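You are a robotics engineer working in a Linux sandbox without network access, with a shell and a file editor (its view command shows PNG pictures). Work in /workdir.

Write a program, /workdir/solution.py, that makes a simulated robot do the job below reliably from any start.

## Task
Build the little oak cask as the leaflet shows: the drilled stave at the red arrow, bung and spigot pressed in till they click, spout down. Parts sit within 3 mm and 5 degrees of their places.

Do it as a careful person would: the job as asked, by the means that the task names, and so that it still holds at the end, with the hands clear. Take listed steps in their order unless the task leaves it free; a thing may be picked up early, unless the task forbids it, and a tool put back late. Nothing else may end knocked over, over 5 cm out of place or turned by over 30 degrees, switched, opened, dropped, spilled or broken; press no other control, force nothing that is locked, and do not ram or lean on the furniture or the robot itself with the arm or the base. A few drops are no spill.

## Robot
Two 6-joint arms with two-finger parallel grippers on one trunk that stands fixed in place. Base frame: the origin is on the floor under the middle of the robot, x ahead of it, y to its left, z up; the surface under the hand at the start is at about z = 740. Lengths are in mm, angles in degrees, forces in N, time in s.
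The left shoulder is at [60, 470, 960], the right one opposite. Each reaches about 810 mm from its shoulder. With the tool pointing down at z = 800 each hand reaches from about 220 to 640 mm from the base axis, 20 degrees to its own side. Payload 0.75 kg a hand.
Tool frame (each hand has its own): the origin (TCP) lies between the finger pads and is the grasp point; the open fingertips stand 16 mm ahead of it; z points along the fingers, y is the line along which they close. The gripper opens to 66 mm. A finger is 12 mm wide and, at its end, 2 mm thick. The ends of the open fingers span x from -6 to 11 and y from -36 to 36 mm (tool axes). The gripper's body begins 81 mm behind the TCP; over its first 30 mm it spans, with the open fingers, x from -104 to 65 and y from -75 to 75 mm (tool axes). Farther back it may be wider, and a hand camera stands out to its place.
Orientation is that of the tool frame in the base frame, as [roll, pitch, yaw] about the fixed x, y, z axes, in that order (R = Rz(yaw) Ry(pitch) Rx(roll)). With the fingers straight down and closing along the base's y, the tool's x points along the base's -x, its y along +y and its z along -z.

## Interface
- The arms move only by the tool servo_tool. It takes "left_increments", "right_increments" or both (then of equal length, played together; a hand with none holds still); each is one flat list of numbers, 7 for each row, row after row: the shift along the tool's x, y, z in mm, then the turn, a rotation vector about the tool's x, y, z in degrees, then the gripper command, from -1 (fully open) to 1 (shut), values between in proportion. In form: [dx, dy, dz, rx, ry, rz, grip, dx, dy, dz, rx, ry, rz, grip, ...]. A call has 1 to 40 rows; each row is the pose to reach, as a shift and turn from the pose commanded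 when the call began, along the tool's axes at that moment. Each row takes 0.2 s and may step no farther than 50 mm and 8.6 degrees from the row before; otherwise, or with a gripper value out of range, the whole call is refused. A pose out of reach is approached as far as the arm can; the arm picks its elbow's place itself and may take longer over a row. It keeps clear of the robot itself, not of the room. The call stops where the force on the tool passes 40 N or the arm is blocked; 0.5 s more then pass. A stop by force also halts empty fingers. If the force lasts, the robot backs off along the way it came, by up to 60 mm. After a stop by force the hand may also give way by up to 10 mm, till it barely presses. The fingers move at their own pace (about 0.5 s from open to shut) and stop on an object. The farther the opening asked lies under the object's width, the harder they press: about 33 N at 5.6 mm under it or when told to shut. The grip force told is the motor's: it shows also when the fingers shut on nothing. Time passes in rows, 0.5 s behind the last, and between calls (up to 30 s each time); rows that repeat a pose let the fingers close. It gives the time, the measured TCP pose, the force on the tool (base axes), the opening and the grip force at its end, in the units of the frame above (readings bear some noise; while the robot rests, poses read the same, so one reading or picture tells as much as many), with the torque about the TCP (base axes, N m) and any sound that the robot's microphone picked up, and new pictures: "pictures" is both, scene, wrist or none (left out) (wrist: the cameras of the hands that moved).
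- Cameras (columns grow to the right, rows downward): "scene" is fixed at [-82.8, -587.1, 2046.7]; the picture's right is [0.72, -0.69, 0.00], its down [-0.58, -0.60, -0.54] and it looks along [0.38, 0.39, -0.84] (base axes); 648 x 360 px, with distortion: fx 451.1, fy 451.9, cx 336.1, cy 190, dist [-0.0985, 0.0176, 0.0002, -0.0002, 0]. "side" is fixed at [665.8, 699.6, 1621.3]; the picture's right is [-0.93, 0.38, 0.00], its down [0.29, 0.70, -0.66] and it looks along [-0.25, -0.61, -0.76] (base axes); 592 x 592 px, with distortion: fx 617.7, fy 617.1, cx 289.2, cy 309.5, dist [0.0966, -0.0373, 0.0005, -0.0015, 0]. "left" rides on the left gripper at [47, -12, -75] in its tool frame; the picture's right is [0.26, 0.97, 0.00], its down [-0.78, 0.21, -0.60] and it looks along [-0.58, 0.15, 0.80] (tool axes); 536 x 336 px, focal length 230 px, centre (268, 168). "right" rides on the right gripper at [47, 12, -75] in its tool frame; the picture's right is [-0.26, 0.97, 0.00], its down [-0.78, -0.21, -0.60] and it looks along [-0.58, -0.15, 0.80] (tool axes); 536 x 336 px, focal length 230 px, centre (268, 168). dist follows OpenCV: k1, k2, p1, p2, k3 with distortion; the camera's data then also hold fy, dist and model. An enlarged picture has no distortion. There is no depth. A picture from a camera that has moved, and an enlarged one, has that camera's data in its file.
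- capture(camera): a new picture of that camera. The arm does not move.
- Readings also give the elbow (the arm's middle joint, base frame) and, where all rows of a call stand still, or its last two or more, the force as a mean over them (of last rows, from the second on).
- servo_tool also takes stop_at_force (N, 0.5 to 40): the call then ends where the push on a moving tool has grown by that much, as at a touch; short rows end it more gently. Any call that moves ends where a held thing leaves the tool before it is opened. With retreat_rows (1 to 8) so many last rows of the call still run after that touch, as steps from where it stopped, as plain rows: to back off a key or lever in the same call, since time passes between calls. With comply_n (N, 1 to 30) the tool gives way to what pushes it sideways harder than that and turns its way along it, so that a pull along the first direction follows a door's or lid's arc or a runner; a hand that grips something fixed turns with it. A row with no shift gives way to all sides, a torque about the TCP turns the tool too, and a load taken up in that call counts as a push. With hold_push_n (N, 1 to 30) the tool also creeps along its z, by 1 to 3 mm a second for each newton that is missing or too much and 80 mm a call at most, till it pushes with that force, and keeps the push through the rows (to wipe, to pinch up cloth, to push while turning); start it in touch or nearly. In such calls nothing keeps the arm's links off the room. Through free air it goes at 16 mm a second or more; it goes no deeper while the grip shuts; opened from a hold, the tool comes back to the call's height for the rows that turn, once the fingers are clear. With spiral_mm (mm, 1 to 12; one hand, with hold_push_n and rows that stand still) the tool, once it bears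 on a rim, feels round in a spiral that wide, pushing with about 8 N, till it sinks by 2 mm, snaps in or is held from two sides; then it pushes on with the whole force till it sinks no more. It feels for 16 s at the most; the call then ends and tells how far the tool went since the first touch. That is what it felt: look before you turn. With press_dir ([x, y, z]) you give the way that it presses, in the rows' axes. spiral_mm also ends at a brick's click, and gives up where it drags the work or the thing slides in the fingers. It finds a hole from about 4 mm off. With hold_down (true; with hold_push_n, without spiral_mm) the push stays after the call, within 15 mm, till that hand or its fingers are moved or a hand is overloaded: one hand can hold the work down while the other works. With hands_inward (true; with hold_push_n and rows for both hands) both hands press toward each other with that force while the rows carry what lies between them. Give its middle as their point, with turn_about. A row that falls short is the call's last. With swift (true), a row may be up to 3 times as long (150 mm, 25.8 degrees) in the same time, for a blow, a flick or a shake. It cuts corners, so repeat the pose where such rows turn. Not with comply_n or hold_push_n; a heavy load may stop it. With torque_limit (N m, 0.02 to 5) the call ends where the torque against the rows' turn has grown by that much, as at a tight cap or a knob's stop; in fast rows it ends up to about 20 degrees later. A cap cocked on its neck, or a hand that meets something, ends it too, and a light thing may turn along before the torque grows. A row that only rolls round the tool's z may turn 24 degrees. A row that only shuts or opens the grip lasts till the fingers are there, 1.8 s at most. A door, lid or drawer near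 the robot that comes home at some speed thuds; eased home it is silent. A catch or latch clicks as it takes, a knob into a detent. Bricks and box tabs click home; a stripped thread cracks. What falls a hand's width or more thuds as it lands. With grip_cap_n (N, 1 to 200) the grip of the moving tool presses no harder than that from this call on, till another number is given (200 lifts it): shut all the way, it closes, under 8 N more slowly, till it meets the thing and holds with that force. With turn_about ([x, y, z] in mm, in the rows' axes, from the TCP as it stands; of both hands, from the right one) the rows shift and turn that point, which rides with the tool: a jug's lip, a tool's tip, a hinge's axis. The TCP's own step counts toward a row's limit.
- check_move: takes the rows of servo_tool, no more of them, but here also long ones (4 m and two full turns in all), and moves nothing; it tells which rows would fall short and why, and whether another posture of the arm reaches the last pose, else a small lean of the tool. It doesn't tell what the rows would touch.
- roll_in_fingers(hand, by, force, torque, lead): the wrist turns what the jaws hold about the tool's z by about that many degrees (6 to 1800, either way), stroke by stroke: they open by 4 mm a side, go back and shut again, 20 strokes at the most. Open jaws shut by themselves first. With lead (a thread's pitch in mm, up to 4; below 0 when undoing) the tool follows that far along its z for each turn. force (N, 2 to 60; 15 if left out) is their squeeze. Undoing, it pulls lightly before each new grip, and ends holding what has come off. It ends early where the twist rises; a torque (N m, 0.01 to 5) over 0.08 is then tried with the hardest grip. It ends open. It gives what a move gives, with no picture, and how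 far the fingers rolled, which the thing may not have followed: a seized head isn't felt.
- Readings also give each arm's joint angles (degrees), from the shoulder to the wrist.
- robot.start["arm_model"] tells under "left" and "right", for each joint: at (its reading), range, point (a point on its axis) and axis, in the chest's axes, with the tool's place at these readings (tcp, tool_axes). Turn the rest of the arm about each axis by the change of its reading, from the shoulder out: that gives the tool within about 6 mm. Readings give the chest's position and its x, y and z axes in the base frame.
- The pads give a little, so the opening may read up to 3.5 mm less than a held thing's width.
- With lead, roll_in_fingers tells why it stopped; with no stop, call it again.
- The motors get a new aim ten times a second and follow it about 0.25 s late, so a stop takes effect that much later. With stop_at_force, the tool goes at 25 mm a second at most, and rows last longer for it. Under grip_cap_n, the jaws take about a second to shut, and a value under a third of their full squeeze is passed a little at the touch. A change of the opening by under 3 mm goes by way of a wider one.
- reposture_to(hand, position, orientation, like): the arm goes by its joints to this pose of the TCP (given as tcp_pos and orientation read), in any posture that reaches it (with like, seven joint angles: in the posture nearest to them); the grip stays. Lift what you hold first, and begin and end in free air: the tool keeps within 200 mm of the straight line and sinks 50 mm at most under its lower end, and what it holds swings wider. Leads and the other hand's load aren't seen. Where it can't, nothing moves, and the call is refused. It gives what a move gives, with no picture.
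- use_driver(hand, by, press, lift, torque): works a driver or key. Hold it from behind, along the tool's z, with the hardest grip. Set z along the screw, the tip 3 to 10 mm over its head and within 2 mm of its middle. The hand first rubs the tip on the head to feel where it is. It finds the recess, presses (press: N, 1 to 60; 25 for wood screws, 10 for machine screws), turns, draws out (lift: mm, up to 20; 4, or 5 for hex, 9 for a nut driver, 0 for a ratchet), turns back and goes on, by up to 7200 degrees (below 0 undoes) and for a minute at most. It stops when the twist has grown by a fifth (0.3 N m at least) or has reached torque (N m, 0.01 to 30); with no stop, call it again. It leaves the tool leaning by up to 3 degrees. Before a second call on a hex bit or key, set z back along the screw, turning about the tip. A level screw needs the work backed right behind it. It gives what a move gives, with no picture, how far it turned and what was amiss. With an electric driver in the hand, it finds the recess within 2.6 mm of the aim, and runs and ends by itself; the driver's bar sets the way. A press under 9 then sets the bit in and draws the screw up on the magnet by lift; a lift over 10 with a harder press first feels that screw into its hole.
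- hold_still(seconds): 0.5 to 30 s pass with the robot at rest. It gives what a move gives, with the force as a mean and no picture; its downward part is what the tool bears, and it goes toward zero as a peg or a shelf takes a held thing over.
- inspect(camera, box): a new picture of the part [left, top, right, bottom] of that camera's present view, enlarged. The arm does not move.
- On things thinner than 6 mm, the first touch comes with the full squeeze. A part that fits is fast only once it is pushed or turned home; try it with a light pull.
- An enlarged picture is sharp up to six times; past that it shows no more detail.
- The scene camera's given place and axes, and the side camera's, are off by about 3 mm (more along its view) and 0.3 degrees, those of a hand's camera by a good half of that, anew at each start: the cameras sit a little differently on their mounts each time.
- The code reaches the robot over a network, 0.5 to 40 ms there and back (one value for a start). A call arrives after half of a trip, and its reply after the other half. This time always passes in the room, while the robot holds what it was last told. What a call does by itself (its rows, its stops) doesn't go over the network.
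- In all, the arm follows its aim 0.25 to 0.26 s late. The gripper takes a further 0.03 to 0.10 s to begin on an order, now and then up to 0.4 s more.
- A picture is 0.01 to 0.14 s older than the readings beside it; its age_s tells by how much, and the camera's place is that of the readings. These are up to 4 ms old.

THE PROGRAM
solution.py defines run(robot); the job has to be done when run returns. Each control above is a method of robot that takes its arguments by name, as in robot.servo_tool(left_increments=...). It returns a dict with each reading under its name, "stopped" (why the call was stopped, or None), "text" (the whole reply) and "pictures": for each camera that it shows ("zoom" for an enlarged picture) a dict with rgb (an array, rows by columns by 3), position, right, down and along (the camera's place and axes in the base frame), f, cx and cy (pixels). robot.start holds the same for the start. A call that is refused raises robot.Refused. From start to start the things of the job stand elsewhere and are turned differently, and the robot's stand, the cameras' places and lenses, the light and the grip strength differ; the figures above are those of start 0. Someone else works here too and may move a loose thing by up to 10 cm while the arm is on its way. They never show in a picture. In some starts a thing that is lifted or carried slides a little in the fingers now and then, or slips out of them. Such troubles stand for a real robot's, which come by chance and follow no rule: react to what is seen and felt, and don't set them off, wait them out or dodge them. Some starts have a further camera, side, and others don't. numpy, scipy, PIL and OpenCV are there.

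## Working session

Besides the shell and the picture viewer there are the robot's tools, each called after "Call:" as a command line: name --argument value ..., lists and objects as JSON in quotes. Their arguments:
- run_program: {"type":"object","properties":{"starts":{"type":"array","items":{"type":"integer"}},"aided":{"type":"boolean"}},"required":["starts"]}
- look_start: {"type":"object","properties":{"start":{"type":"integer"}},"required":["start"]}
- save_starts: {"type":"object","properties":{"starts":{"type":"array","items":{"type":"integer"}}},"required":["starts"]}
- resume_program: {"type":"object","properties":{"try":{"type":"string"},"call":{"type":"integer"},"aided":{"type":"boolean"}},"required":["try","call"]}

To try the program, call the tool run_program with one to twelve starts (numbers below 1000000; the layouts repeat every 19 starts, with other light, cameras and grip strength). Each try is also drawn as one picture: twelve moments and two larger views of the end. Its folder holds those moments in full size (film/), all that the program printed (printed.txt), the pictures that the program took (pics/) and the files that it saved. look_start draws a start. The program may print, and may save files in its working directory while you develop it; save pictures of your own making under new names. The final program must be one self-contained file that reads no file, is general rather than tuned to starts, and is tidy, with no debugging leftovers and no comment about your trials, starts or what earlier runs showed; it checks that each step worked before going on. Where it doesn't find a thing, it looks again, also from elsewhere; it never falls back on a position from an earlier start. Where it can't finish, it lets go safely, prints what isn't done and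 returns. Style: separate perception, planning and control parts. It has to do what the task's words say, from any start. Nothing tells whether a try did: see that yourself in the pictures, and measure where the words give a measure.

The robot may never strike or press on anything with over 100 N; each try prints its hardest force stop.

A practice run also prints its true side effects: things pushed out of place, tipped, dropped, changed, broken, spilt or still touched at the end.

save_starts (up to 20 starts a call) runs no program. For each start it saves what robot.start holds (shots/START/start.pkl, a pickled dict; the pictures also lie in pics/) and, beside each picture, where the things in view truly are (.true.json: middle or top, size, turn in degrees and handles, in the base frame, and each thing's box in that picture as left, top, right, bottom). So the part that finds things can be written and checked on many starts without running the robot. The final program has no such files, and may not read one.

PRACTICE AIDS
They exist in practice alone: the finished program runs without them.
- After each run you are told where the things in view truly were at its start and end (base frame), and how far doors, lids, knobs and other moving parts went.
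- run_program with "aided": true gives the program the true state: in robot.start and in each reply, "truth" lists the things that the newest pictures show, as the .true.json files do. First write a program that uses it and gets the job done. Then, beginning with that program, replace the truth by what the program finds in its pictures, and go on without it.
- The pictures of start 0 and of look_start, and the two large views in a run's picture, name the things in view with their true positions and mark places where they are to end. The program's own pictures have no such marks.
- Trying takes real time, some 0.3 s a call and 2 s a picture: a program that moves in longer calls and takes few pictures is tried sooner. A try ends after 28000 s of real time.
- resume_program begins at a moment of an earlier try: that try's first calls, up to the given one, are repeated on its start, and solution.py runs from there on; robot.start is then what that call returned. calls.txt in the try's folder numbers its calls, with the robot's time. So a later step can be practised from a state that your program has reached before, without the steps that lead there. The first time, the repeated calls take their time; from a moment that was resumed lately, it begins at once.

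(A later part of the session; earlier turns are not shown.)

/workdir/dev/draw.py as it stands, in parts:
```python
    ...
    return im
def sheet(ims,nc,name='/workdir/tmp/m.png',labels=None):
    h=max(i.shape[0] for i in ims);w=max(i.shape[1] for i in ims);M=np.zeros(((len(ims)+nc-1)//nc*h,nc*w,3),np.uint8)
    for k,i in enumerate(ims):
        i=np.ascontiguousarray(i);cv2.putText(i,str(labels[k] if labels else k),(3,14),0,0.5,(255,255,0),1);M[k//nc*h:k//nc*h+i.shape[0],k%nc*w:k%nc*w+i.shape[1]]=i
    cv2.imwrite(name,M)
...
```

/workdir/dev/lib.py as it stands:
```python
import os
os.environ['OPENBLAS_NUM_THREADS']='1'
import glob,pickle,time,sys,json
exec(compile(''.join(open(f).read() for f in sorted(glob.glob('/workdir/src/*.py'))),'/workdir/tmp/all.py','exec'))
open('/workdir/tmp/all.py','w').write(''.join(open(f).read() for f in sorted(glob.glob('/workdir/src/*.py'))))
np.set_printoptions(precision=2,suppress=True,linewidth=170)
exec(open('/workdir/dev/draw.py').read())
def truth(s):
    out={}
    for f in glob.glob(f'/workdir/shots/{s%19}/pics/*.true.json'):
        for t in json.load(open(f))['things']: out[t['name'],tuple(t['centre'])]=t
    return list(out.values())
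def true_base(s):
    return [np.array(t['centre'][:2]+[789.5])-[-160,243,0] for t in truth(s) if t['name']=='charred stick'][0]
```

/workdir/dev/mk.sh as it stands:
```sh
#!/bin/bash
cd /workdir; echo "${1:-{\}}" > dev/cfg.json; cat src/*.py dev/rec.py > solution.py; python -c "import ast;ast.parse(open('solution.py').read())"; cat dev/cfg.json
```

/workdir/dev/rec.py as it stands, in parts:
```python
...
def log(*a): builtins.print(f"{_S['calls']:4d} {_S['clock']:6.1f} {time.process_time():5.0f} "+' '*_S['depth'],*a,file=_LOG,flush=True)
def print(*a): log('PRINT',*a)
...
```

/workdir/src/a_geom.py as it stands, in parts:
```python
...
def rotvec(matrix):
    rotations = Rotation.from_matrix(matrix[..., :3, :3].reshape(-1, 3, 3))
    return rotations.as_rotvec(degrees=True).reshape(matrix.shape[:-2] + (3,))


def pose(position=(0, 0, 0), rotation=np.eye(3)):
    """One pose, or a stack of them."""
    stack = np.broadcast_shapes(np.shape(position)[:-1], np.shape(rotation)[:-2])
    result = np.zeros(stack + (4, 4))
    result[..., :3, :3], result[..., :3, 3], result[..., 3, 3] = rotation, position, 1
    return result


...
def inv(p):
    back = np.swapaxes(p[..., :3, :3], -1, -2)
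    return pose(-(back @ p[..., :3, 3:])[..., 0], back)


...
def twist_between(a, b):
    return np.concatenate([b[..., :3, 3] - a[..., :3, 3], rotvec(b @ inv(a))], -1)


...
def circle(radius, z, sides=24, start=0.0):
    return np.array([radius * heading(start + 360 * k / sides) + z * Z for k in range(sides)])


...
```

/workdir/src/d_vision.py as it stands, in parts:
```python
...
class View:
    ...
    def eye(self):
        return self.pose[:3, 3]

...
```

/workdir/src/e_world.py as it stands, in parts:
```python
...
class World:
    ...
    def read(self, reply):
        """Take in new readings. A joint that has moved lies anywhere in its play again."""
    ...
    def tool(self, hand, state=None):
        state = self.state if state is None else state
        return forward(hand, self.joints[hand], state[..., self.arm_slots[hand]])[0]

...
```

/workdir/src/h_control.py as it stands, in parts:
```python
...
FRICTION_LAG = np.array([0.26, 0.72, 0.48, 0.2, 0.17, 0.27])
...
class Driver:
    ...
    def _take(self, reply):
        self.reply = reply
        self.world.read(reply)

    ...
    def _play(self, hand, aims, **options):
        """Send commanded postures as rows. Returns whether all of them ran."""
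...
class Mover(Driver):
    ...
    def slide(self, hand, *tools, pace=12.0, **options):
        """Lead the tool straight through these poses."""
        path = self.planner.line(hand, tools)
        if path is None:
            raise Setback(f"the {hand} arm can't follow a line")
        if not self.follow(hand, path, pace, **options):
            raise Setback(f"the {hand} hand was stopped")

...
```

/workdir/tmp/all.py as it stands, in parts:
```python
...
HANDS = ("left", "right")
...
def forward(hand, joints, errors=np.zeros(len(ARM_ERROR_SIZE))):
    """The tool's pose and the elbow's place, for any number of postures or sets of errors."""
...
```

```bash
cd /workdir && cut -c1-190 runs/013_start0/log.txt; head -5 runs/013_start0/calls.txt; tail -2 runs/013_start0/calls.txt
```

```text
   2    1.2     3  v1 left f230 | left 139/0.69/139 d1.7,0.2
   5    4.3     3  v2 right f230 | right 131/0.70/111 d2.2,0.3
   7    7.3     3  v3 scene f562
   8    7.3     6  add leaflet@[285.   0.  79.]
   8    7.3     6  v4 side f690 | kit 147/0.54/147 d12.8,0.2 | kit 351/0.59/351 d2.9,0.2 | leafl 93/0.92/93 d25.0,2.4
  10   13.3     7  v5 left f230 | left 144/0.70/144 d0.1,0.2 | kit 255/0.65/255 d4.9,1.2
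  12   20.3     8  v6 left f230 | left 142/0.70/142 d0.3,0.2 | kit 200/0.51/200 d0.9,0.7
  15   30.2     9  v7 right f230 | right 152/0.76/152 d0.1,0.2 | kit 184/0.62/184 d26.1,4.0
  17   35.4    10  v8 right f230 | right 160/0.79/160 d0.2,0.2 | kit 257/0.58/257 d1.3,0.6
  18   43.1    10  take_stock . . 4
  20   46.8    11   v9 right f230 | kit 136/0.66/62 d9.2,0.7
  22   50.8    11   v10 right f230 | kit 114/0.62/114 d2.4,0.2
  24   53.0    12   v11 right f230 | kit 121/0.64/121 d4.0,0.4
  26   57.1    12   v12 right f230 | kit 91/0.52/91 d1.6,0.5
  28   62.0    13   v13 scene f998 | kit 269/0.70/269 d0.3,0.1
  29   62.0    14   add spigot@[-147.   -0.  -10.]
  29   62.0    15   add lid@[  82. -179.  -24.]
  29   62.0    17   add iron hoop@[  48. -387.  -29.]
  29   62.0    19   add steel hoop@[-159.  -96.  -32.]
  29   62.0    21   add brass hoop@[-164. -317.  -32.]
  29   62.0    21  take_stock . . 8
  29   62.0    21   v14 side f1613 | kit 377/0.70/377 d0.8,0.1
  31   74.0    22   v15 left f230 | kit 165/0.56/165 d5.3,0.3
  33   82.7    23   v16 left f230 | kit 61/0.48/61 d2.8,0.2
  35   86.9    23   v17 left f230 | kit 164/0.50/164 d2.2,0.3
  37   90.2    24   v18 left f230 | kit 196/0.55/196 d1.9,0.3
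  39   96.1    25   v19 left f230 | kit 99/0.50/99 d1.5,0.2
  41  103.9    25   v20 left f230 | kit 183/0.54/183 d1.4,0.2
  43  106.7    26   v21 left f230 | kit 226/0.57/226 d1.8,0.2
  45  111.6    27   v22 left f230 | kit 93/0.44/93 d1.0,0.2
  47  114.5    27   v23 scene f1052 | kit 285/0.60/285 d0.3,0.1
  48  114.5    29   add stick@[-160.  243.   23.]
  48  114.5    39   add stave@[-11. 371. -30.]
  48  114.5    39   add stave@[-44. 160. -13.]
  48  114.5    39   add stave@[-105.  424.  -25.]
  48  114.5    39   add stave@[-58. 248. -15.]
  48  114.5    39   add stave@[121.  90. -36.]
  48  114.5    39   add stave@[110. 274. -27.]
  48  114.5    39   add stave@[154. 328. -34.]
  48  114.5    39   add stave@[-71. 191.  46.]
  48  114.5    39   add stave@[-121.  383.  -33.]
  48  114.5    40   add stave@[ 34. 245.  46.]
  48  114.5    40  take_stock . . 3
  48  114.5    40   v24 side f895 | kit 536/0.60/536 d0.3,0.1
  50  130.4    41   v25 left f477 | kit 142/0.71/47 d0.9,0.3
  52  133.9    42   v26 left f469 | kit 98/0.69/98 d1.6,0.3
  54  137.8    42   v27 left f378 | kit 185/0.70/185 d2.5,0.3
  56  141.6    42   v28 scene f2687 | kit 211/0.69/211 d0.4,0.0
  57  141.6    45   add bung@[-197.  165.  -24.]
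  57  141.6    45  v29 side f3079 | kit 91/0.60/91 d0.2,0.0
  57  141.6    45  == CK stick S(-180) seated 0
  57  141.6    48  study stick@[-160.  243.   24.] left 1
  59  150.3    49   v30 left f230 | kit 235/0.65/235 d3.2,0.3 | stick 17/0.58/17 d1.1,2.1
  60  150.3    50  take stick@[-162.  246.   25.] G(left,w17,o35,c0.0,f104,p[  0.   2. 108.],y[-1.  0.  0.],z[-0.   -0.71 -0.71])
  60  150.3    50   v31 left f628 | kit 76/0.65/76 d1.0,0.1 | stick 28/0.58/28 d2.6,1.0
  62  158.1    51   v32 left f230 | kit 154/0.67/154 d0.9,0.2 | stick 17/0.70/17 d1.8,1.4
  64  160.6    51   v33 left f230 | kit 111/0.63/111 d2.0,0.2 | stick 14/0.61/14 d0.9,1.0
  68  166.1    51   grip left 0.0 -> 16.3 F [-3.5, 2.0, 0.5]
  70  168.0    52   study stick@[-161.  246.   53.] right 1
  70  168.0    52    v34 left f230 | kit 81/0.65/81 d0.9,0.1 | stick NO 5/0.60/0
  72  173.4    53    v35 right f230 | kit 100/0.71/100 d3.3,0.4 | stick 22/0.50/5 d3.0,1.4
  73  173.4    53  v36 right f540 | kit 51/0.72/51 d0.8,0.1 | stick 11/0.41/11 d2.2,5.5
  73  173.4    53  == CK stick S(-180) seated 0
  73  173.4    54  seat stick@[-161.  241.   55.] S(-180) P(c0.0,s0,o30)
  74  179.6    55   study stick@[-4. -2. 71.] right 2 . . .
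  76  190.1    61    v37 right f230 | kit 253/0.68/253 d4.3,0.7 | stick 18/0.52/18 d1.2,1.2
  77  190.1    62    v38 right f505 | kit 152/0.65/152 d0.9,0.1 | stick 14/0.56/7 d3.5,2.4
  80  202.6    62    v39 right f230 | kit 222/0.73/222 d1.6,0.1 | stick 20/0.57/20 d4.4,6.0
  81  202.6    63   v40 right f689 | kit 70/0.67/70 d0.8,0.1 | stick 15/0.45/15 d0.6,0.6
  83  205.3    64   v41 right f780 | kit 63/0.65/63 d1.0,0.1 | stick NO 21/0.60/1
  84  205.3    64   v42 scene f2699 | kit 211/0.63/211 d0.1,0.1 | stick 42/0.68/42 d0.7,3.1
  85  205.3    65   v43 side f3693 | kit 124/0.65/124 d0.5,0.0 | stick 12/0.46/12 d0.1,0.7
  85  205.3    65   miss [17.49  4.03  0.25] tip [-2.25 -3.34 17.49] rot [-0.19  0.16  2.15] sd [0.19 0.27 0.37]
  87  209.1    65   v44 right f780 | kit 65/0.64/65 d0.1,0.0 | stick NO 20/0.54/1
  88  209.1    66   v45 scene f2699 | kit 219/0.64/219 d0.1,0.0 | stick 43/0.68/43 d0.2,2.5
  89  209.1    66   v46 side f3693 | kit 119/0.64/119 d0.3,0.0 | stick 11/0.46/11 d0.3,2.6
  89  209.1    66   miss [17.75  3.98  0.46] tip [-3.28 -2.25 17.75] rot [-0.03  0.46  4.95] sd [0.19 0.25 0.34]
  91  212.8    67   v47 right f785 | kit 71/0.67/71 d0.2,0.0 | stick NO 20/0.59/-1
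  92  212.8    67   v48 scene f2699 | kit 232/0.65/232 d0.2,0.0 | stick 43/0.67/43 d1.8,2.3
  93  212.8    68   v49 side f3715 | kit 110/0.64/110 d0.2,0.0 | stick 8/0.43/8 d2.9,3.0
  93  212.8    68   miss [14.68  0.41  0.16] tip [ 0.04 -0.41 14.68] rot [-0.13  0.09  5.24] sd [0.19 0.25 0.34]
  95  216.3    69   v50 right f788 | kit 71/0.66/71 d0.2,0.0 | stick 16/0.55/16 d3.2,1.0
  96  216.3    69   v51 scene f2699 | kit 239/0.65/239 d0.1,0.0 | stick 38/0.70/38 d3.3,1.4
  96  216.3    69   miss [13.5   1.29  0.39] tip [-0.44  1.21 13.5 ] rot [0.17 0.36 1.52] sd [0.29 0.22 0.57]
  98  219.4    70   v52 right f827 | kit 64/0.64/64 d0.3,0.0 | stick 6/0.36/6 d1.2,0.4
  99  219.4    70   v53 scene f2699 | kit 241/0.65/241 d0.0,0.0 | stick 39/0.75/39 d0.8,1.6
 100  222.4    70   grip left 29.8 -> 30.3 F [3.7, -1.9, -0.1]
 102  224.7    71   v54 left f712 | kit 60/0.67/60 d0.7,0.1 | stick NO 36/0.70/0
 103  224.7    71   v55 right f827 | kit 66/0.65/66 d0.4,0.0 | stick 19/0.62/19 d3.6,1.1
 104  224.7    72   v56 scene f2699 | kit 265/0.66/265 d0.1,0.0 | stick 39/0.76/39 d4.6,1.4
 105  224.7    72   v57 side f3693 | kit 104/0.66/104 d0.0,0.0 | stick 4/0.39/4 d0.2,1.3
 105  224.7    72   miss [1.71 0.69 0.16] tip [ 0.67 -0.17  1.71] rot [0.07 0.14 2.03] sd [0.21 0.24 0.69]
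 105  224.7    72  == CK tap stave S(180) seated 1
 105  224.7    72  find_tap_stave
 105  224.7    72   study stave@[-71. 191.  46.] left 2 .
 107  230.4    74    v58 left f230 | kit 140/0.68/55 d2.0,0.4 | stave 44/0.55/44 d0.4,0.7
 108  230.4    75    v59 left f499 | kit 84/0.70/84 d0.4,0.2 | stave 60/0.55/60 d1.6,1.0
 110  236.8    76    v60 left f230 | kit 169/0.64/169 d1.2,0.1 | stave 47/0.51/47 d0.1,0.1
 111  236.8    81  study tap stave@[-70. 190.  45.] left 1
 111  236.8    82   v61 left f552 | kit 148/0.65/148 d0.4,0.1 | stave 62/0.57/62 d0.9,0.2
 113  247.7    83   v62 left f230 | kit 258/0.75/258 d1.5,0.2 | tap s 42/0.51/42 d1.1,1.3
 114  247.7    86  take tap stave@[-70. 191.  46.] G(left,w12,o30,c0.0,f145,p[-1.  0. 86.],y[-1. -0. -0.],z[ 0.    0.87 -0.5 ])
 114  247.7    86   v63 left f560 | kit 77/0.76/77 d0.7,0.1 | tap s 102/0.67/102 d1.6,0.9
 116  257.5    87   v64 left f230 | kit 86/0.56/86 d2.9,0.4 | tap s 45/0.63/45 d2.8,1.6
 118  260.2    88   v65 left f230 | kit 95/0.58/95 d1.4,0.1 | tap s 51/0.63/51 d0.5,0.8
 120  264.1    88   grip left 0.0 -> 10.6 F [-4.2, 1.7, 2.6]
 122  266.2    89  v66 left f230 | kit 83/0.55/83 d0.3,0.0 | tap s 22/0.61/5 d2.0,3.8
 122  266.2    89  == CK tap stave S(180) seated 1
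 122  266.2    89  seat tap stave@[-68. 189.  77.] S(180) P(c0.0,s0,o24)
 123  269.8    89   study tap stave@[-56.   0. 100.] right 2 . . .
 125  276.4    92    v67 right f230 | kit 99/0.57/99 d6.8,0.6 | tap s 103/0.69/103 d1.4,3.8
 126  276.4    93    v68 right f491 | kit 103/0.60/103 d0.7,0.1 | tap s 77/0.66/77 d0.5,0.4
 128  283.3    93    v69 right f230 | kit 143/0.64/143 d1.1,0.1 | tap s 52/0.56/52 d0.9,0.4
 129  283.3    94   v70 right f626 | kit 101/0.71/101 d0.8,0.1 | tap s 40/0.57/40 d0.4,0.1
 131  285.4    94   v71 right f702 | kit 118/0.64/118 d0.4,0.1 | tap s 33/0.62/33 d1.5,0.2
 132  285.4    95   v72 scene f2701 | kit 224/0.63/224 d0.0,0.0 | tap s 90/0.62/90 d1.3,0.6
 132  285.4    95   miss [15.97  1.61  0.16] tip [ 0.6  -1.5  15.97] rot [-0.11  0.02 -0.11] sd [0.28 0.24 0.32]
 134  287.2    95   v73 right f708 | kit 123/0.65/123 d0.3,0.0 | tap s 28/0.59/28 d0.6,0.2
 135  287.2    96   v74 scene f2701 | kit 228/0.63/228 d0.0,0.0 | tap s 98/0.64/98 d0.0,0.3
 135  287.2    96   miss [13.76  1.61  0.45] tip [ 0.02 -1.61 13.76] rot [-0.42  0.08 -0.14] sd [0.26 0.22 0.3 ]
 137  289.6    96   v75 right f708 | kit 119/0.64/119 d0.3,0.0 | tap s 30/0.59/30 d0.2,0.0
 138  289.6    96   v76 scene f2701 | kit 229/0.64/229 d0.0,0.0 | tap s 98/0.65/98 d0.1,0.1
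 138  289.6    96   miss [15.08  0.36  0.19] tip [-0.23 -0.28 15.08] rot [-0.13  0.1  -0.09] sd [0.24 0.21 0.27]
 140  292.5    97   v77 right f708 | kit 118/0.64/118 d0.4,0.0 | tap s 30/0.61/30 d0.4,0.2
 141  292.5    97   v78 scene f2701 | kit 227/0.63/227 d0.0,0.0 | tap s 95/0.64/95 d0.3,0.4
 141  292.5    97   miss [12.16  0.48  0.4 ] tip [-0.45 -0.16 12.16] rot [0.16 0.06 0.36] sd [0.26 0.22 0.28]
 143  295.7    97   v79 right f702 | kit 117/0.64/117 d0.5,0.0 | tap s 28/0.59/28 d0.6,0.2
 144  295.7    97   v80 scene f2701 | kit 222/0.63/222 d0.0,0.0 | tap s 94/0.63/94 d0.4,0.4
 144  295.7    97   miss [13.5   1.26  0.42] tip [ 0.67 -1.07 13.5 ] rot [-0.16  0.13 -0.37] sd [0.27 0.22 0.28]
 146  297.2    98   v81 right f700 | kit 121/0.65/121 d0.4,0.1 | tap s 32/0.60/32 d0.4,0.0
 147  297.2    98   v82 scene f2701 | kit 236/0.64/236 d0.0,0.0 | tap s 90/0.61/90 d0.1,0.1
 147  297.2    98   miss [17.45  1.66  0.39] tip [-1.58  0.49 17.45] rot [ 0.01  0.33 -0.2 ] sd [0.24 0.2  0.26]
 149  299.5    99   v83 right f700 | kit 114/0.63/114 d0.7,0.1 | tap s 29/0.57/29 d0.4,0.1
 150  299.5    99   v84 scene f2701 | kit 238/0.65/238 d0.0,0.0 | tap s 92/0.62/92 d0.4,0.1
 150  299.5    99   miss [15.93  0.84  0.56] tip [-0.81  0.19 15.93] rot [ 0.15 -0.04  0.53] sd [0.26 0.21 0.27]
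 152  301.2    99   v85 right f696 | kit 120/0.64/120 d0.1,0.0 | tap s 31/0.58/31 d0.4,0.0
 153  301.2   100   v86 scene f2701 | kit 225/0.63/225 d0.0,0.0 | tap s 93/0.63/93 d0.1,0.1
 153  301.2   100   miss [15.17  1.    0.21] tip [ 0.53 -0.85 15.17] rot [-0.16 -0.1   0.08] sd [0.25 0.21 0.26]
 155  302.9   100   v87 right f692 | kit 126/0.67/126 d0.5,0.0 | tap s 31/0.60/31 d0.4,0.1
 156  302.9   101   v88 scene f2701 | kit 239/0.65/239 d0.0,0.0 | tap s 96/0.64/96 d0.2,0.1
 156  302.9   101   miss [18.87  1.45  0.29] tip [ 0.22  1.43 18.87] rot [ 0.18 -0.06 -0.22] sd [0.25 0.21 0.26]
 158  305.2   101   v89 right f696 | kit 123/0.66/123 d0.2,0.0 | tap s 31/0.59/31 d0.2,0.1
 159  305.2   101   v90 scene f2701 | kit 236/0.64/236 d0.0,0.0 | tap s 91/0.62/91 d0.6,0.1
 159  305.2   101   miss [17.22  0.77  0.34] tip [-0.71  0.28 17.22] rot [-0.05  0.29 -0.16] sd [0.25 0.19 0.25]
 161  306.7   102   v91 right f696 | kit 120/0.65/120 d0.2,0.0 | tap s 28/0.56/28 d0.5,0.2
 162  306.7   102   v92 scene f2701 | kit 225/0.63/225 d0.0,0.0 | tap s 98/0.65/98 d0.1,0.0
 162  306.7   102   miss [16.24  0.86  0.24] tip [ 0.84  0.19 16.24] rot [ 0.12 -0.18  0.09] sd [0.23 0.2  0.24]
 164  308.9   103   v93 right f692 | kit 117/0.64/117 d0.1,0.0 | tap s 31/0.60/31 d0.4,0.1
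 165  308.9   103   v94 scene f2701 | kit 227/0.64/227 d0.0,0.0 | tap s 94/0.63/94 d0.0,0.1
 165  308.9   103   miss [15.64  2.35  0.46] tip [ 2.32 -0.37 15.64] rot [-0.08 -0.46  0.03] sd [0.25 0.21 0.24]
 167  311.9   103  PRINT the tap stave doesn't go in
 167  311.9   103  == CK tap stave S(180) seated 1
 167  311.9   103  seat tap stave@[-55.   0.  98.] S(180) P(c0.0,s0,o24)
 168  312.8   103   study tap stave@[-54.   0. 100.] right 2 . . .
 170  318.3   104    v95 right f230 | kit 166/0.62/166 d2.7,0.3 | tap s 78/0.65/78 d1.0,0.4
 171  318.3   105    v96 right f544 | kit 123/0.66/123 d0.7,0.1 | tap s 73/0.64/73 d0.6,0.3
 173  325.7   105    v97 right f230 | kit 91/0.63/91 d1.9,0.3 | tap s 13/0.65/13 d0.6,0.0
 174  325.7   106   v98 right f526 | kit 86/0.63/86 d0.4,0.1 | tap s 16/0.65/16 d0.2,0.0
 176  328.7   106   v99 right f501 | kit 84/0.59/84 d0.6,0.1 | tap s 26/0.63/26 d0.5,0.0
 177  328.7   107   v100 scene f2701 | kit 236/0.60/236 d0.0,0.0 | tap s 84/0.59/84 d0.2,0.3
 177  328.7   107   miss [18.78  1.4   0.48] tip [-1.39  0.16 18.78] rot [-0.09  0.41  0.22] sd [0.26 0.22 0.3 ]
 179  331.2   108   v101 right f501 | kit 82/0.58/82 d0.5,0.0 | tap s 23/0.58/23 d0.1,0.0
 180  331.2   108   v102 scene f2701 | kit 239/0.61/239 d0.0,0.0 | tap s 92/0.62/92 d0.3,0.2
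 180  331.2   108   miss [17.57  1.    0.38] tip [-0.44  0.9  17.57] rot [0.11 0.33 0.14] sd [0.25 0.21 0.28]
 182  332.9   108   v103 right f495 | kit 81/0.58/81 d0.1,0.0 | tap s 25/0.59/25 d0.3,0.0
 183  332.9   109   v104 scene f2701 | kit 230/0.60/230 d0.0,0.0 | tap s 93/0.63/93 d0.2,0.1
 183  332.9   109   miss [16.95  2.43  0.21] tip [ 2.4   0.41 16.95] rot [-0.09 -0.16 -0.11] sd [0.25 0.21 0.24]
 185  334.4   109   v105 right f499 | kit 81/0.58/81 d0.2,0.0 | tap s 24/0.58/24 d0.5,0.1
 186  334.4   110   v106 scene f2701 | kit 228/0.59/228 d0.0,0.0 | tap s 94/0.63/94 d0.4,0.1
 186  334.4   110   miss [17.3   1.01  0.05] tip [ 0.96  0.31 17.3 ] rot [-0.03  0.03 -0.03] sd [0.23 0.2  0.24]
 188  336.0   110   v107 right f499 | kit 81/0.57/81 d0.1,0.0 | tap s 20/0.53/20 d0.3,0.1
 189  336.0   110   v108 scene f2701 | kit 237/0.61/237 d0.0,0.0 | tap s 96/0.64/96 d0.2,0.1
 189  336.0   110   miss [17.34  0.34  0.15] tip [ 0.27  0.22 17.34] rot [-0.05  0.14  0.05] sd [0.21 0.18 0.22]
 191  338.4   111   v109 right f503 | kit 88/0.60/88 d0.3,0.0 | tap s 21/0.56/21 d0.7,0.1
 192  338.4   111   v110 scene f2701 | kit 236/0.61/236 d0.0,0.0 | tap s 87/0.60/87 d0.3,0.1
 192  338.4   111   miss [11.44  0.91  0.25] tip [-0.86  0.32 11.44] rot [0.22 0.09 0.06] sd [0.25 0.22 0.27]
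 194  341.1   112   v111 right f505 | kit 90/0.62/90 d0.1,0.0 | tap s 23/0.56/2 d1.2,0.2
 195  341.1   112   v112 scene f2699 | kit 228/0.61/228 d0.0,0.0 | tap s 75/0.56/75 d0.6,0.3
 196  343.6   112   grip left 24.0 -> 24.3 F [-1.2, 0.7, -0.5]
 198  346.0   113   v113 right f498 | kit 95/0.64/95 d0.1,0.0 | tap s 26/0.60/26 d1.1,2.2
 199  346.0   113   v114 scene f2699 | kit 260/0.64/260 d0.0,0.0 | tap s 119/0.68/119 d0.9,1.8
 199  346.0   113   miss [1.01 1.1  1.14] tip [-1.07 -0.28  1.01] rot [-0.27 -0.    1.11] sd [0.27 0.23 0.29]
 199  346.0   113  == CK stave S(0) seated 2
 199  346.0   116  study stave@[ 34. 245.  46.] left 1
 201  353.4   117   v115 left f230 | kit 169/0.70/169 d2.3,0.2 | stave 57/0.55/57 d1.9,1.3
 202  353.4   121  take stave@[ 37. 245.  45.] G(left,w9,o28,c0.0,f279,p[ -2.   0. 135.],y[-1. -0. -0.],z[ 0.    0.26 -0.97])
 202  353.4   121   v116 left f519 | kit 53/0.58/53 d1.9,0.3 | stave 5/0.30/5 d1.1,0.9
 204  360.2   122   v117 left f230 | kit 156/0.62/156 d1.0,0.1 | stave 38/0.61/38 d1.9,1.8
 206  362.8   123   v118 left f230 | kit 111/0.59/111 d1.1,0.2 | stave 53/0.64/53 d0.7,0.1
 211  369.0   123   grip left 0.0 -> 11.0 F [4.2, -1.8, 5.0]
 213  371.1   124  v119 left f230 | kit 98/0.64/98 d1.6,0.1 | stave 48/0.64/48 d2.4,1.8
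 213  371.1   124  == CK stave S(0) seated 2
 213  371.1   125  pass_on stave@[ 36. 243.  69.] G(right,w15,o66,c0.0,f80,p[ 0.  0. 58.],y[-1.  0. -0.],z[0.   0.87 0.5 ]) .
 216  383.0   126   v120 right f230 | kit 43/0.55/43 d2.7,0.2 | stave 29/0.57/4 d2.2,3.3
 218  385.5   127   v121 right f230 | kit 39/0.60/39 d0.3,0.2 | stave 47/0.68/47 d2.9,1.4
 223  391.8   127   grip right 0.0 -> 13.1 F [-2.4, -7.7, 3.0]
 224  393.6   127   grip left 26.5 -> 26.8 F [0.0, 1.6, -1.0]
 226  395.7   128   v122 left f230 | kit 190/0.65/190 d0.8,0.1 | stave 39/0.66/39 d2.4,2.3
 227  395.7   129  v123 right f230 | kit 45/0.62/45 d0.9,0.1 | stave 29/0.85/29 d1.4,1.0
 227  395.7   129  == CK stave S(0) seated 2
 227  395.7   130  pass_on stave@[-130.  161.  105.] G(left,w9,o66,c0.9,f267,p[ -2.   0. 135.],y[1. 0. 0.],z[ 0.   -0.97 -0.26]) .
 231  414.5   131   v124 left f230 | kit NO 0/0.00/0 | stave 27/0.63/27 d3.4,2.7
 233  416.8   131   v125 left f230 | kit NO 0/0.00/0 | stave 40/0.74/40 d2.9,1.6
 237  421.8   131   grip left 0.0 -> 7.7 F [-3.0, 4.4, 0.2]
 238  423.1   131   grip right 29.1 -> 29.0 F [-4.1, -1.3, 2.0]
 240  425.2   132   v126 right f230 | kit NO 0/0.00/0 | stave NO 41/0.64/1
 241  425.2   132  v127 left f230 | kit NO 0/0.00/0 | stave 25/0.78/7 d1.2,1.9
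 241  425.2   132  == CK stave S(0) seated 2
 241  425.2   132  seat stave@[-165.  -40.  162.] S(0) P(c1.0,s0,o21)
 243  437.4   134   study stave@[ 50.  -1. 100.] right 2 . . .
 245  439.8   135    v128 right f230 | kit 102/0.57/102 d3.3,0.4 | stave 55/0.72/55 d4.0,3.4
 246  439.8   136    v129 right f721 | kit 118/0.62/118 d1.2,0.2 | stave 65/0.70/65 d1.5,3.2
 248  444.9   136    v130 right f230 | kit 126/0.60/126 d1.3,0.2 | stave 47/0.73/47 d1.3,0.3
 249  444.9   137   v131 right f859 | kit 33/0.66/33 d1.0,0.2 | stave 106/0.81/106 d1.4,0.2
 251  447.6   138   v132 right f1017 | kit 19/0.68/19 d0.3,0.0 | stave 110/0.81/110 d0.7,0.1
 252  447.6   138   v133 scene f2696 | kit 206/0.66/206 d0.0,0.0 | stave 60/0.70/60 d1.2,0.1
 252  447.6   138   miss [12.36  1.92  0.34] tip [-1.65  0.99 12.36] rot [ 0.27  0.2  -0.06] sd [0.2  0.24 0.48]
 254  449.8   139   v134 right f1010 | kit 22/0.71/22 d0.1,0.0 | stave 107/0.79/107 d0.7,0.0
 255  449.8   139   v135 scene f2696 | kit 207/0.66/207 d0.0,0.0 | stave 64/0.72/64 d0.6,0.1
 255  449.8   139   miss [12.6   2.11  0.47] tip [-1.82  1.07 12.6 ] rot [ 0.35  0.28 -0.13] sd [0.2  0.23 0.45]
 257  452.7   139   v136 right f991 | kit 21/0.68/21 d0.1,0.0 | stave 104/0.79/104 d0.9,0.1
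 257  452.7   139   miss [14.74  0.31  0.29] tip [-0.09  0.3  14.74] rot [0.2  0.2  0.04] sd [0.24 0.31 0.62]
 259  454.6   140   v137 right f1004 | kit 20/0.68/20 d0.1,0.0 | stave 106/0.79/106 d0.4,0.1
 260  454.6   140   v138 scene f2696 | kit 211/0.66/211 d0.0,0.0 | stave 60/0.69/60 d0.8,0.1
 260  454.6   140   miss [11.32  1.16  0.25] tip [-1.15  0.2  11.32] rot [0.03 0.25 0.  ] sd [0.2  0.24 0.46]
 262  458.2   141   v139 right f1044 | kit 13/0.59/13 d0.2,0.0 | stave 100/0.82/100 d1.2,0.2
 263  458.2   141   v140 scene f2696 | kit 213/0.66/213 d0.0,0.0 | stave 55/0.67/55 d0.3,0.1
 264  461.3   141   grip left 21.1 -> 21.7 F [-4.2, 1.6, 0.4]
 266  463.8   142   v141 right f1044 | kit 17/0.65/17 d0.6,0.0 | stave 117/0.81/117 d1.1,0.5
 266  463.8   142   miss [-1.02  0.65  0.51] tip [-0.58  0.28 -1.02] rot [0.22 0.43 0.19] sd [0.27 0.44 0.97]
 266  463.8   142  == CK stave S(36) seated 3
 266  463.8   142  END 237 MB
1 0.1 s capture
2 1.2 s reposture_to
3 3.2 s servo_tool
4 3.2 s capture
5 4.3 s reposture_to
265 463.8 s servo_tool
266 463.8 s inspect
```

```bash
cd /workdir && cat > tmp/k1.py <<'E'
exec(open('dev/lib.py').read())
M=[json.loads(l) for l in open(sys.argv[1]+'/moves.txt')]
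def jac(h,q):
    T=forward(h,q)[0];return twist_between(T,forward(h,q+0.01*np.eye(6))[0]).T/0.01
for h in HANDS:
    R=[m for m in M if m[1]==h and m[2]]
    A=np.array([m[3] for m in R]);Q=np.array([m[4] for m in R]);tau=[]
    for m,q in zip(R,Q):
        J=jac(h,q);tau.append(J[:3].T@np.array(m[5])*0.001*180/np.pi+J[3:].T@np.array(m[6]))
    tau=np.array(tau);L=A-Q
    for j in range(6):
        B=np.c_[np.radians(L[:,j]),np.ones(len(L))];c=np.linalg.lstsq(B,tau[:,j],rcond=None)[0];print(h,j,c,np.std(tau[:,j]-B@c).round(3),np.std(tau[:,j]).round(3))
    if h=='left':
        for k in range(1,len(R)):
            if 130<R[k][0]<192:print(R[k][0],'dq',Q[k]-Q[k-1],'lag',L[k])
E
python tmp/k1.py runs/013_start0
```

```text
left 0 [-23.45  -0.26] 0.877 0.886
left 1 [-46.77  -0.71] 0.94 1.113
left 2 [-76.59  -0.41] 1.186 1.497
left 3 [-1.39  0.13] 0.283 0.283
left 4 [29.43  0.24] 1.22 1.227
left 5 [-3.63  0.01] 0.052 0.06
133 dq [-0.02  0.27 -0.33  0.52 -0.05 -0.39] lag [-0.28 -0.55 -0.97 -1.05 -0.04  0.21]
136 dq [-0.01  0.   -0.09 -0.36  0.07  0.16] lag [-0.12 -2.06 -0.56 -0.85  0.11  0.37]
139 dq [ 0.05  0.18  0.49 -1.28 -0.43  1.15] lag [-0.1  -0.19 -0.28 -0.52  0.16  0.57]
142 dq [ 0.03 -0.06 -0.36  1.07  0.71 -0.74] lag [-0.11 -2.18 -1.11 -0.23  0.07 -0.45]
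145 dq [-0.   -0.08 -0.61  0.43  0.02 -0.7 ] lag [-0.22 -2.14 -0.6  -0.62 -0.31 -0.08]
148 dq [-0.03 -0.09  0.63 -0.85 -0.56  0.22] lag [-0.15 -1.96 -0.15 -0.26  0.26 -0.09]
151 dq [ 0.01  0.02 -0.09  0.64  0.43 -0.32] lag [-0.03 -1.27 -1.11 -0.27  0.33 -0.06]
154 dq [-0.03  0.   -0.55  0.21  0.53 -0.34] lag [-0.03 -1.36 -0.64 -0.78 -0.15  0.68]
157 dq [ 0.    0.02  0.2   0.01 -0.48  0.45] lag [-0.02 -1.33  0.27 -0.91 -0.03  0.43]
160 dq [ 0.02 -0.03  0.35 -0.66  0.02  0.12] lag [-0.   -1.24 -0.05 -0.33  0.03 -0.05]
163 dq [-0.03 -0.02  0.06  0.45  0.18 -0.51] lag [-0.01 -1.11 -1.13 -0.33 -0.08  0.3 ]
166 dq [ 0.01 -0.02 -0.47  0.38 -0.02  0.06] lag [ 0.06 -0.93 -0.73 -0.85 -0.2   0.85]
167 dq [ 0.01 -1.35 -0.22  2.19  0.57 -2.51] lag [-0.02 -2.3  -1.   -0.34  0.21 -0.36]
168 dq [-0.01 -0.1  -0.07  0.   -0.08 -0.65] lag [ 0.   -2.3  -0.96 -0.6   0.15  0.3 ]
175 dq [ 0.05  1.41  0.3  -2.05 -0.76  3.11] lag [-0.12 -0.66  0.1  -0.81 -0.04  0.8 ]
178 dq [ 0.01  0.15  0.1  -0.54  0.25  0.57] lag [ 0.25 -0.58 -0.65 -0.49  0.41  0.31]
181 dq [-0.06  0.    0.03  0.34  0.39 -0.54] lag [ 0.41 -0.5  -1.14 -0.29  0.28  0.19]
184 dq [ 0.09  0.04 -0.1  -0.09 -0.02  0.19] lag [ 0.36 -0.45 -1.13 -0.69  0.13  0.66]
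187 dq [ 0.03  0.   -0.03  0.02 -0.06 -0.01] lag [ 0.35 -0.39 -1.16 -0.64  0.36  0.59]
190 dq [ 0.2   0.82  0.02 -1.35 -0.03  1.6 ] lag [ 0.2  -0.49 -0.5  -0.3   0.1   0.26]
right 0 [20.53 -0.02] 0.778 0.784
right 1 [-66.58  -1.2 ] 0.664 1.013
right 2 [-63.98  -0.21] 0.905 1.128
right 3 [-10.53   0.  ] 0.254 0.267
right 4 [-2.53  0.32] 0.997 0.997
right 5 [-4.01  0.01] 0.05 0.06
```

```bash
cd /workdir && cat > tmp/k2.py <<'E'
exec(open('dev/lib.py').read())
M=[json.loads(l) for f in sys.argv[1:] for l in open(f+'/moves.txt')]
def jac(h,q):
    T=forward(h,q)[0];return twist_between(T,forward(h,q+0.01*np.eye(6))[0]).T/0.01
h='left';R=[m for m in M if m[1]==h and m[2]]
A=np.array([m[3] for m in R]);Q=np.array([m[4] for m in R]);W=np.array([m[5]+m[6] for m in R]);L=A-Q
k=np.flatnonzero(np.abs(np.diff(Q,axis=0)).max(1)<4);print(len(k))
dW=W[k+1]-W[k];dL=np.radians(L[k+1]-L[k])
Js=np.array([jac(h,Q[i])*np.r_[[.18/np.pi]*3,1,1,1][:,None] for i in k])
dt=np.einsum('nij,ni->nj',Js,dW)
for j in range(6):
    c=dL[:,j]@dt[:,j]/(dL[:,j]@dL[:,j]);print(j,round(c,1),np.std(dt[:,j]-c*dL[:,j]).round(3),np.std(dt[:,j]).round(3))
B=np.linalg.inv(Js).transpose(0,2,1)*dL[:,None,:]
c=np.linalg.lstsq(B[:,:3].reshape(-1,6),dW[:,:3].ravel(),rcond=None)[0];print(c,np.std(dW[:,:3]-B[:,:3]@c,0),np.std(dW[:,:3],0))
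E
python tmp/k2.py runs/013_start0; ls runs/00[4-8]_start0 | head -40; cat runs/008_start0/printed.txt | head -20 | cut -c1-200
```

```text
48
0 -79.4 1.181 1.218
1 -109.1 1.144 1.762
2 -79.8 1.238 1.541
3 3.9 0.366 0.367
4 -60.4 1.192 1.23
5 -3.1 0.063 0.07
[-64.89 -61.42 -12.4    9.02  50.23  37.82] [5.05 3.56 2.86] [6.31 4.11 3.11]
runs/004_start0:
b0.png
b1.png
calls.txt
film.png
l0.png
printed.txt
solution.py
z00.png
z01.png
z02.png
z10.png
z11.png
z12.png

runs/005_start0:
calls.txt
film.png
printed.txt
s0.pkl
s0.png
s1.pkl
s1.png
s2.pkl
s2.png
s3.pkl
s3.png
solution.py

runs/006_start0:
b0.pkl
b0.png
b1.pkl
b1.png
b3.pkl
b3.png
b4.pkl
b4.png
b5.pkl
b5.png
124.3106849193573
-1 65.6 0.0
0 32.9 0.1
0.7 9.9 0.0
1 0.2 25.4
clock: 113.0
left_tcp_pos: [554.6, 224.2, 900.9]
left_orientation: [-179.5, -0.2, 90.2]
left_force: [2.1, -1.0, 0.8]
left_mean force: [3.04, -1.41, 1.0]
left_wrist_torque: [-0.04, 0.0, -0.02]
left_gripper_width: 10.7
left_finger_force: 33.2
left_joint angles: [26.4, 45.4, 0.0, 49.9, 0.0, 85.2, -63.4]
left_elbow: [291.9, 353.4, 1130.5]
right_tcp_pos: [399.0, -149.8, 997.7]
right_orientation: [179.8, 45.1, -134.9]
right_force: [5.1, 2.1, -1.2]
right_mean force: [3.67, 2.92, -1.07]
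right_wrist_torque: [0.0, -0.05, 0.02]
```

```bash
cd /workdir && cat > tmp/e1.py <<'E'
def experiment(J):
    w,m=J.world,J.mover;h='left';out={}
    def play(aims):
        m._play(h,np.array(aims));return np.r_[m.aim[h],w.joints[h]]
    m.slide(h,pose(20*Z)@w.tool(h));a0=m.aim[h].copy();q0=w.joints[h].copy()
    out['still']=[play([a0]) for k in range(5)]
    s=np.r_[np.arange(0,20),np.arange(20,-20,-1),np.arange(-20,1)]*0.12
    out['stair']=[play([a0+FRICTION_LAG*k]) for k in s]
    c=q0-m.droop[h];R=np.random.default_rng(0)
    for name,amps in (('one',[2.2,-1.0]),('d6',[1.6,-1.4,1.2,-1.0,0.8,-0.6,0]),('d8',np.r_[np.repeat([1.5,-1.35,1.2,-1.05,0.9,-0.75],2),0])):
        out[name]=[]
        for k in range(10):
            play([c+FRICTION_LAG*R.uniform(-2,2,6)])
            out[name].append(play([c+FRICTION_LAG*a for a in amps]))
    pickle.dump(out,open('e1.pkl','wb'))
E
dev/mk.sh '{"resume":"/workdir/runs/013_start0/ck0167.pkl","exp":"/workdir/tmp/e1.py"}'
```

```text
{"resume":"/workdir/runs/013_start0/ck0167.pkl","exp":"/workdir/tmp/e1.py"}
```

Call:
resume_program --try "013_start0" --call 167

```text
start 0: the program ran to its end; ended at 460 s after 147 calls; force stops 0; side effects: cask stave is still touched; picture: runs/014_start0/film.png
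truly, at the start (base frame, mm): tap stave middle [447.0, 170.0, 836.0], turned -90.0 degrees; oak stave middle [474.0, 140.0, 776.0], turned -72.0 degrees; oak stave middle [507.0, 350.0, 758.0], turned -176.0 degrees; oak stave middle [672.0, 308.0, 755.0], turned -89.0 degrees; oak stave middle [552.0, 224.0, 836.0], turned -90.0 degrees; oak stave middle [628.0, 254.0, 763.0], turned 154.0 degrees; oak stave middle [639.0, 70.0, 753.0], turned 31.0 degrees; oak stave middle [397.0, 364.0, 756.0], turned 121.0 degrees; oak stave middle [412.0, 404.0, 764.0], turned -169.0 degrees; oak stave middle [460.0, 228.0, 774.0], turned 80.0 degrees; iron hoop middle [566.0, -406.0, 760.0], turned 19.0 degrees; steel hoop middle [359.0, -115.0, 758.0], turned 96.0 degrees; brass hoop middle [355.0, -335.0, 758.0], turned -30.0 degrees; charred stick middle [358.0, 223.0, 813.0], turned -90.0 degrees; cask lid middle [600.0, -199.0, 766.0], turned -16.0 degrees; cork bung middle [321.0, 145.0, 764.0], turned -43.0 degrees
truly, at the end (base frame, mm): tap stave middle [460.0, -17.0, 908.0], turned -90.0 degrees; oak stave middle [474.0, 140.0, 776.0], turned -72.0 degrees; oak stave middle [507.0, 350.0, 758.0], turned -176.0 degrees; oak stave middle [673.0, 308.0, 755.0], turned -89.0 degrees; oak stave middle [552.0, 224.0, 836.0], turned -90.0 degrees; oak stave middle [628.0, 254.0, 763.0], turned 154.0 degrees; oak stave middle [639.0, 70.0, 753.0], turned 30.0 degrees; oak stave middle [397.0, 364.0, 756.0], turned 121.0 degrees; oak stave middle [412.0, 405.0, 764.0], turned -169.0 degrees; oak stave middle [460.0, 228.0, 774.0], turned 80.0 degrees; iron hoop middle [566.0, -406.0, 760.0], turned 19.0 degrees; steel hoop middle [359.0, -115.0, 758.0], turned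 96.0 degrees; brass hoop middle [355.0, -335.0, 758.0], turned -30.0 degrees; charred stick middle [518.0, -20.0, 835.0], turned -91.0 degrees; cask lid middle [600.0, -199.0, 766.0], turned -16.0 degrees; cork bung middle [321.0, 145.0, 764.0], turned -43.0 degrees
seated 1 cpu 3
```

```bash
cd /workdir && cat > tmp/k3.py <<'E'
exec(open('dev/lib.py').read())
import matplotlib;matplotlib.use('Agg');import matplotlib.pyplot as plt
o={k:np.array(v) for k,v in pickle.load(open(sys.argv[1]+'/e1.pkl','rb')).items()}
print(o['still'][:,6:]-o['still'][0,6:])
f,ax=plt.subplots(2,3,figsize=(10,5.5));s=o['stair']
for j in range(6):ax.flat[j].plot(s[:,j]-s[0,j],s[:,6+j]-s[0,6+j],'.-');ax.flat[j].grid()
plt.tight_layout();plt.savefig('tmp/m.png',dpi=90)
for k in o:
    if k not in('still','stair'):
        q=o[k][:,6:];P=forward('left',q)[0][:,:3,3];print(k,q.mean(0)-o[k][0,:6],q.std(0),P.std(0))
E
python tmp/k3.py runs/014_start0 2>&1 | tail -12; head -3 runs/014_start0/log.txt
```

```text
Traceback (most recent call last):
  File "/workdir/tmp/k3.py", line 2, in <module>
    import matplotlib;matplotlib.use('Agg');import matplotlib.pyplot as plt
    ^^^^^^^^^^^^^^^^^
ModuleNotFoundError: No module named 'matplotlib'
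 167  311.9     2  resumed [[460.4, -22.1, 906.2], [363.6, -41.2, 876.0]] [[460.6, -22.7, 906.9], [363.1, -41.2, 876.1]]
 314  459.8     3  END 94 MB
```

```bash
cd /workdir && cat >> dev/draw.py <<'E'
def plot(series,size=(330,260)):
    im=np.full((size[1],size[0],3),255,np.uint8);P=np.vstack([np.c_[x,y] for x,y in series]);lo,hi=P.min(0),P.max(0)
    for (x,y),col in zip(series,[(200,0,0),(0,0,220),(0,150,0),(0,0,0)]*5):
        u=((np.c_[x,y]-lo)/(hi-lo+1e-9)*[size[0]-30,-(size[1]-40)]+[15,size[1]-20]).astype(np.int32)
        cv2.polylines(im,[u],False,col,1,cv2.LINE_AA)
        for p in u:cv2.circle(im,tuple(p.tolist()),2,col,-1)
    cv2.putText(im,f'x {lo[0]:.2f}..{hi[0]:.2f} y {lo[1]:.2f}..{hi[1]:.2f}',(20,size[1]-4),0,0.42,(0,0,0),1);return im
E
cat > tmp/k3.py <<'E'
exec(open('dev/lib.py').read())
o={k:np.array(v) for k,v in pickle.load(open(sys.argv[1]+'/e1.pkl','rb')).items()}
print(o['still'][:,6:]-o['still'][0,6:]);s=o['stair']
sheet([plot([(s[:,j]-s[0,j],s[:,6+j]-s[0,6+j])]) for j in range(6)],3)
for k in o:
    if k not in('still','stair'):
        q=o[k][:,6:];P=forward('left',q)[0][:,:3,3];print(k,q.mean(0)-o[k][0,:6],q.std(0),P.std(0))
E
python tmp/k3.py runs/014_start0 2>&1 | tail -12
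```

```text
[[ 0.    0.    0.    0.    0.    0.  ]
 [ 0.01 -0.02  0.01 -0.14 -0.    0.16]
 [ 0.02  0.03 -0.17 -0.01  0.05 -0.01]
 [ 0.02  0.01 -0.2   0.05  0.07 -0.04]
 [ 0.02 -0.   -0.14 -0.15  0.04  0.14]]
one [0.37 2.11 1.16 0.48 0.13 0.18] [0.15 0.17 0.33 0.29 0.2  0.35] [1.4  0.93 1.96]
d6 [0.09 1.7  0.66 0.31 0.02 0.04] [0.08 0.22 0.33 0.23 0.19 0.22] [1.2  1.   1.92]
d8 [ 0.02  1.31  0.58  0.24 -0.05  0.04] [0.16 0.3  0.45 0.3  0.24 0.39] [1.69 1.31 2.72]
```

View /workdir/tmp/m.png

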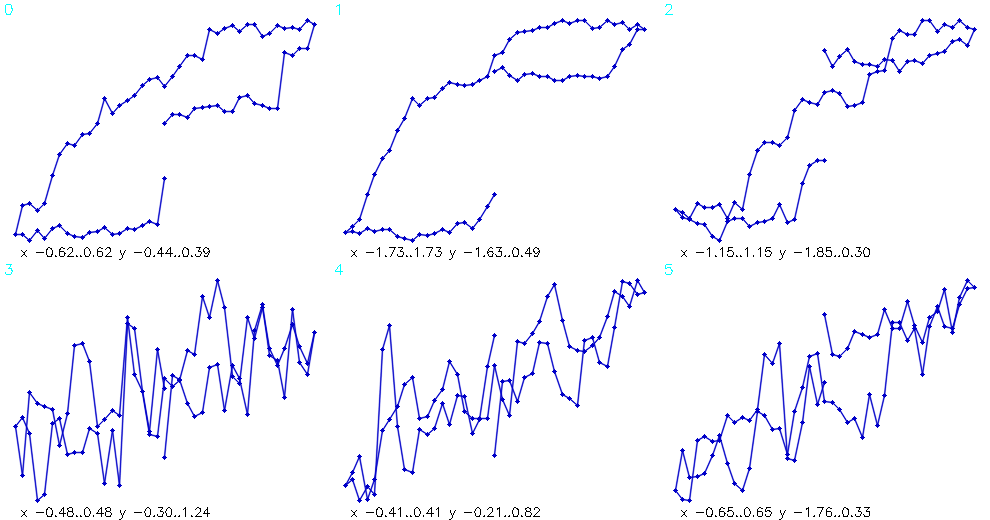

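```bash
cd /workdir && cat > tmp/e1.py <<'E'
def experiment(J):
    w,m=J.world,J.mover;h='left';out={}
    def rows(R,**o):
        r=m.robot.servo_tool(left_increments=[float(x) for a in R for x in [*a,1]],**o);m._take(r);T=forward(h,w.joints[h])[0]
        return np.r_[T[:3,3],rotvec(T@inv(T0)),r['left_joint angles']]
    m.slide(h,pose(30*Z)@w.tool(h));T0=w.tool(h);q0=w.joints[h].copy()
    def cyc(k):
        a=inv(forward(h,q0)[0])@forward(h,q0+k*np.array([1,-1.5,-1.2,1,1,1]))[0];return np.r_[a[:3,3],rotvec(a)]
    o=np.zeros(6)
    out['short']=[rows([cyc(2),cyc(2),o,o]) for k in range(16)]
    out['slow']=[rows([cyc(1),cyc(2),cyc(2),*[cyc(x) for x in np.linspace(2,0,12)],o,o]) for k in range(16)]
    out['big']=[rows([cyc(2),cyc(4),cyc(6),cyc(6),cyc(4),cyc(2),cyc(1),o,o]) for k in range(16)]
    out['stillx5']=[[rows([o]) for j in range(5)] and rows([cyc(2),cyc(2),o,o]) for k in range(10)]
    out['stopf']=[rows([cyc(2),cyc(2),o,o],stop_at_force=35) for k in range(12)]
    log(m.reply['text'])
    log({k:v for k,v in m.reply.items() if k not in('text','pictures')});log({k:v for k,v in m.robot.capture(camera='left')['pictures']['left'].items() if k!='rgb'})
    pickle.dump(out,open('e1.pkl','wb'))
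E
cat > tmp/k3.py <<'E'
exec(open('dev/lib.py').read())
o={k:np.array(v) for k,v in pickle.load(open(sys.argv[1]+'/e1.pkl','rb')).items()}
for k,v in o.items():
    d=np.diff(v[1:,:6],axis=0);print(k,'step sd',d.std(0),'mean',d.mean(0),'sd',v[1:,:6].std(0),'lag1',[round(np.corrcoef(d[1:,j],d[:-1,j])[0,1],1) for j in range(3)])
E
```

```text
(no output)
```

Call:
resume_program --try "013_start0" --call 167

```text
start 0: the program ran to its end; ended at 544 s after 122 calls; force stops 0; side effects: cask stave is still touched; cask stave does not stay where it was left; picture: runs/015_start0/film.png
truly, at the start (base frame, mm): tap stave middle [447.0, 170.0, 836.0], turned -90.0 degrees; oak stave middle [474.0, 140.0, 776.0], turned -72.0 degrees; oak stave middle [507.0, 350.0, 758.0], turned -176.0 degrees; oak stave middle [672.0, 308.0, 755.0], turned -89.0 degrees; oak stave middle [552.0, 224.0, 836.0], turned -90.0 degrees; oak stave middle [628.0, 254.0, 763.0], turned 154.0 degrees; oak stave middle [639.0, 70.0, 753.0], turned 31.0 degrees; oak stave middle [397.0, 364.0, 756.0], turned 121.0 degrees; oak stave middle [412.0, 404.0, 764.0], turned -169.0 degrees; oak stave middle [460.0, 228.0, 774.0], turned 80.0 degrees; iron hoop middle [566.0, -406.0, 760.0], turned 19.0 degrees; steel hoop middle [359.0, -115.0, 758.0], turned 96.0 degrees; brass hoop middle [355.0, -335.0, 758.0], turned -30.0 degrees; charred stick middle [358.0, 223.0, 813.0], turned -90.0 degrees; cask lid middle [600.0, -199.0, 766.0], turned -16.0 degrees; cork bung middle [321.0, 145.0, 764.0], turned -43.0 degrees
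truly, at the end (base frame, mm): tap stave middle [463.0, -18.0, 937.0], turned -90.0 degrees; oak stave middle [474.0, 140.0, 776.0], turned -72.0 degrees; oak stave middle [507.0, 350.0, 758.0], turned -176.0 degrees; oak stave middle [673.0, 308.0, 755.0], turned -89.0 degrees; oak stave middle [552.0, 224.0, 836.0], turned -90.0 degrees; oak stave middle [628.0, 254.0, 763.0], turned 154.0 degrees; oak stave middle [639.0, 70.0, 753.0], turned 30.0 degrees; oak stave middle [397.0, 364.0, 756.0], turned 121.0 degrees; oak stave middle [412.0, 405.0, 764.0], turned -169.0 degrees; oak stave middle [460.0, 228.0, 774.0], turned 80.0 degrees; iron hoop middle [566.0, -406.0, 760.0], turned 19.0 degrees; steel hoop middle [359.0, -115.0, 758.0], turned 96.0 degrees; brass hoop middle [355.0, -335.0, 758.0], turned -30.0 degrees; charred stick middle [518.0, -20.0, 835.0], turned -91.0 degrees; cask lid middle [600.0, -199.0, 766.0], turned -16.0 degrees; cork bung middle [321.0, 145.0, 764.0], turned -43.0 degrees
seated 1 cpu 4
```

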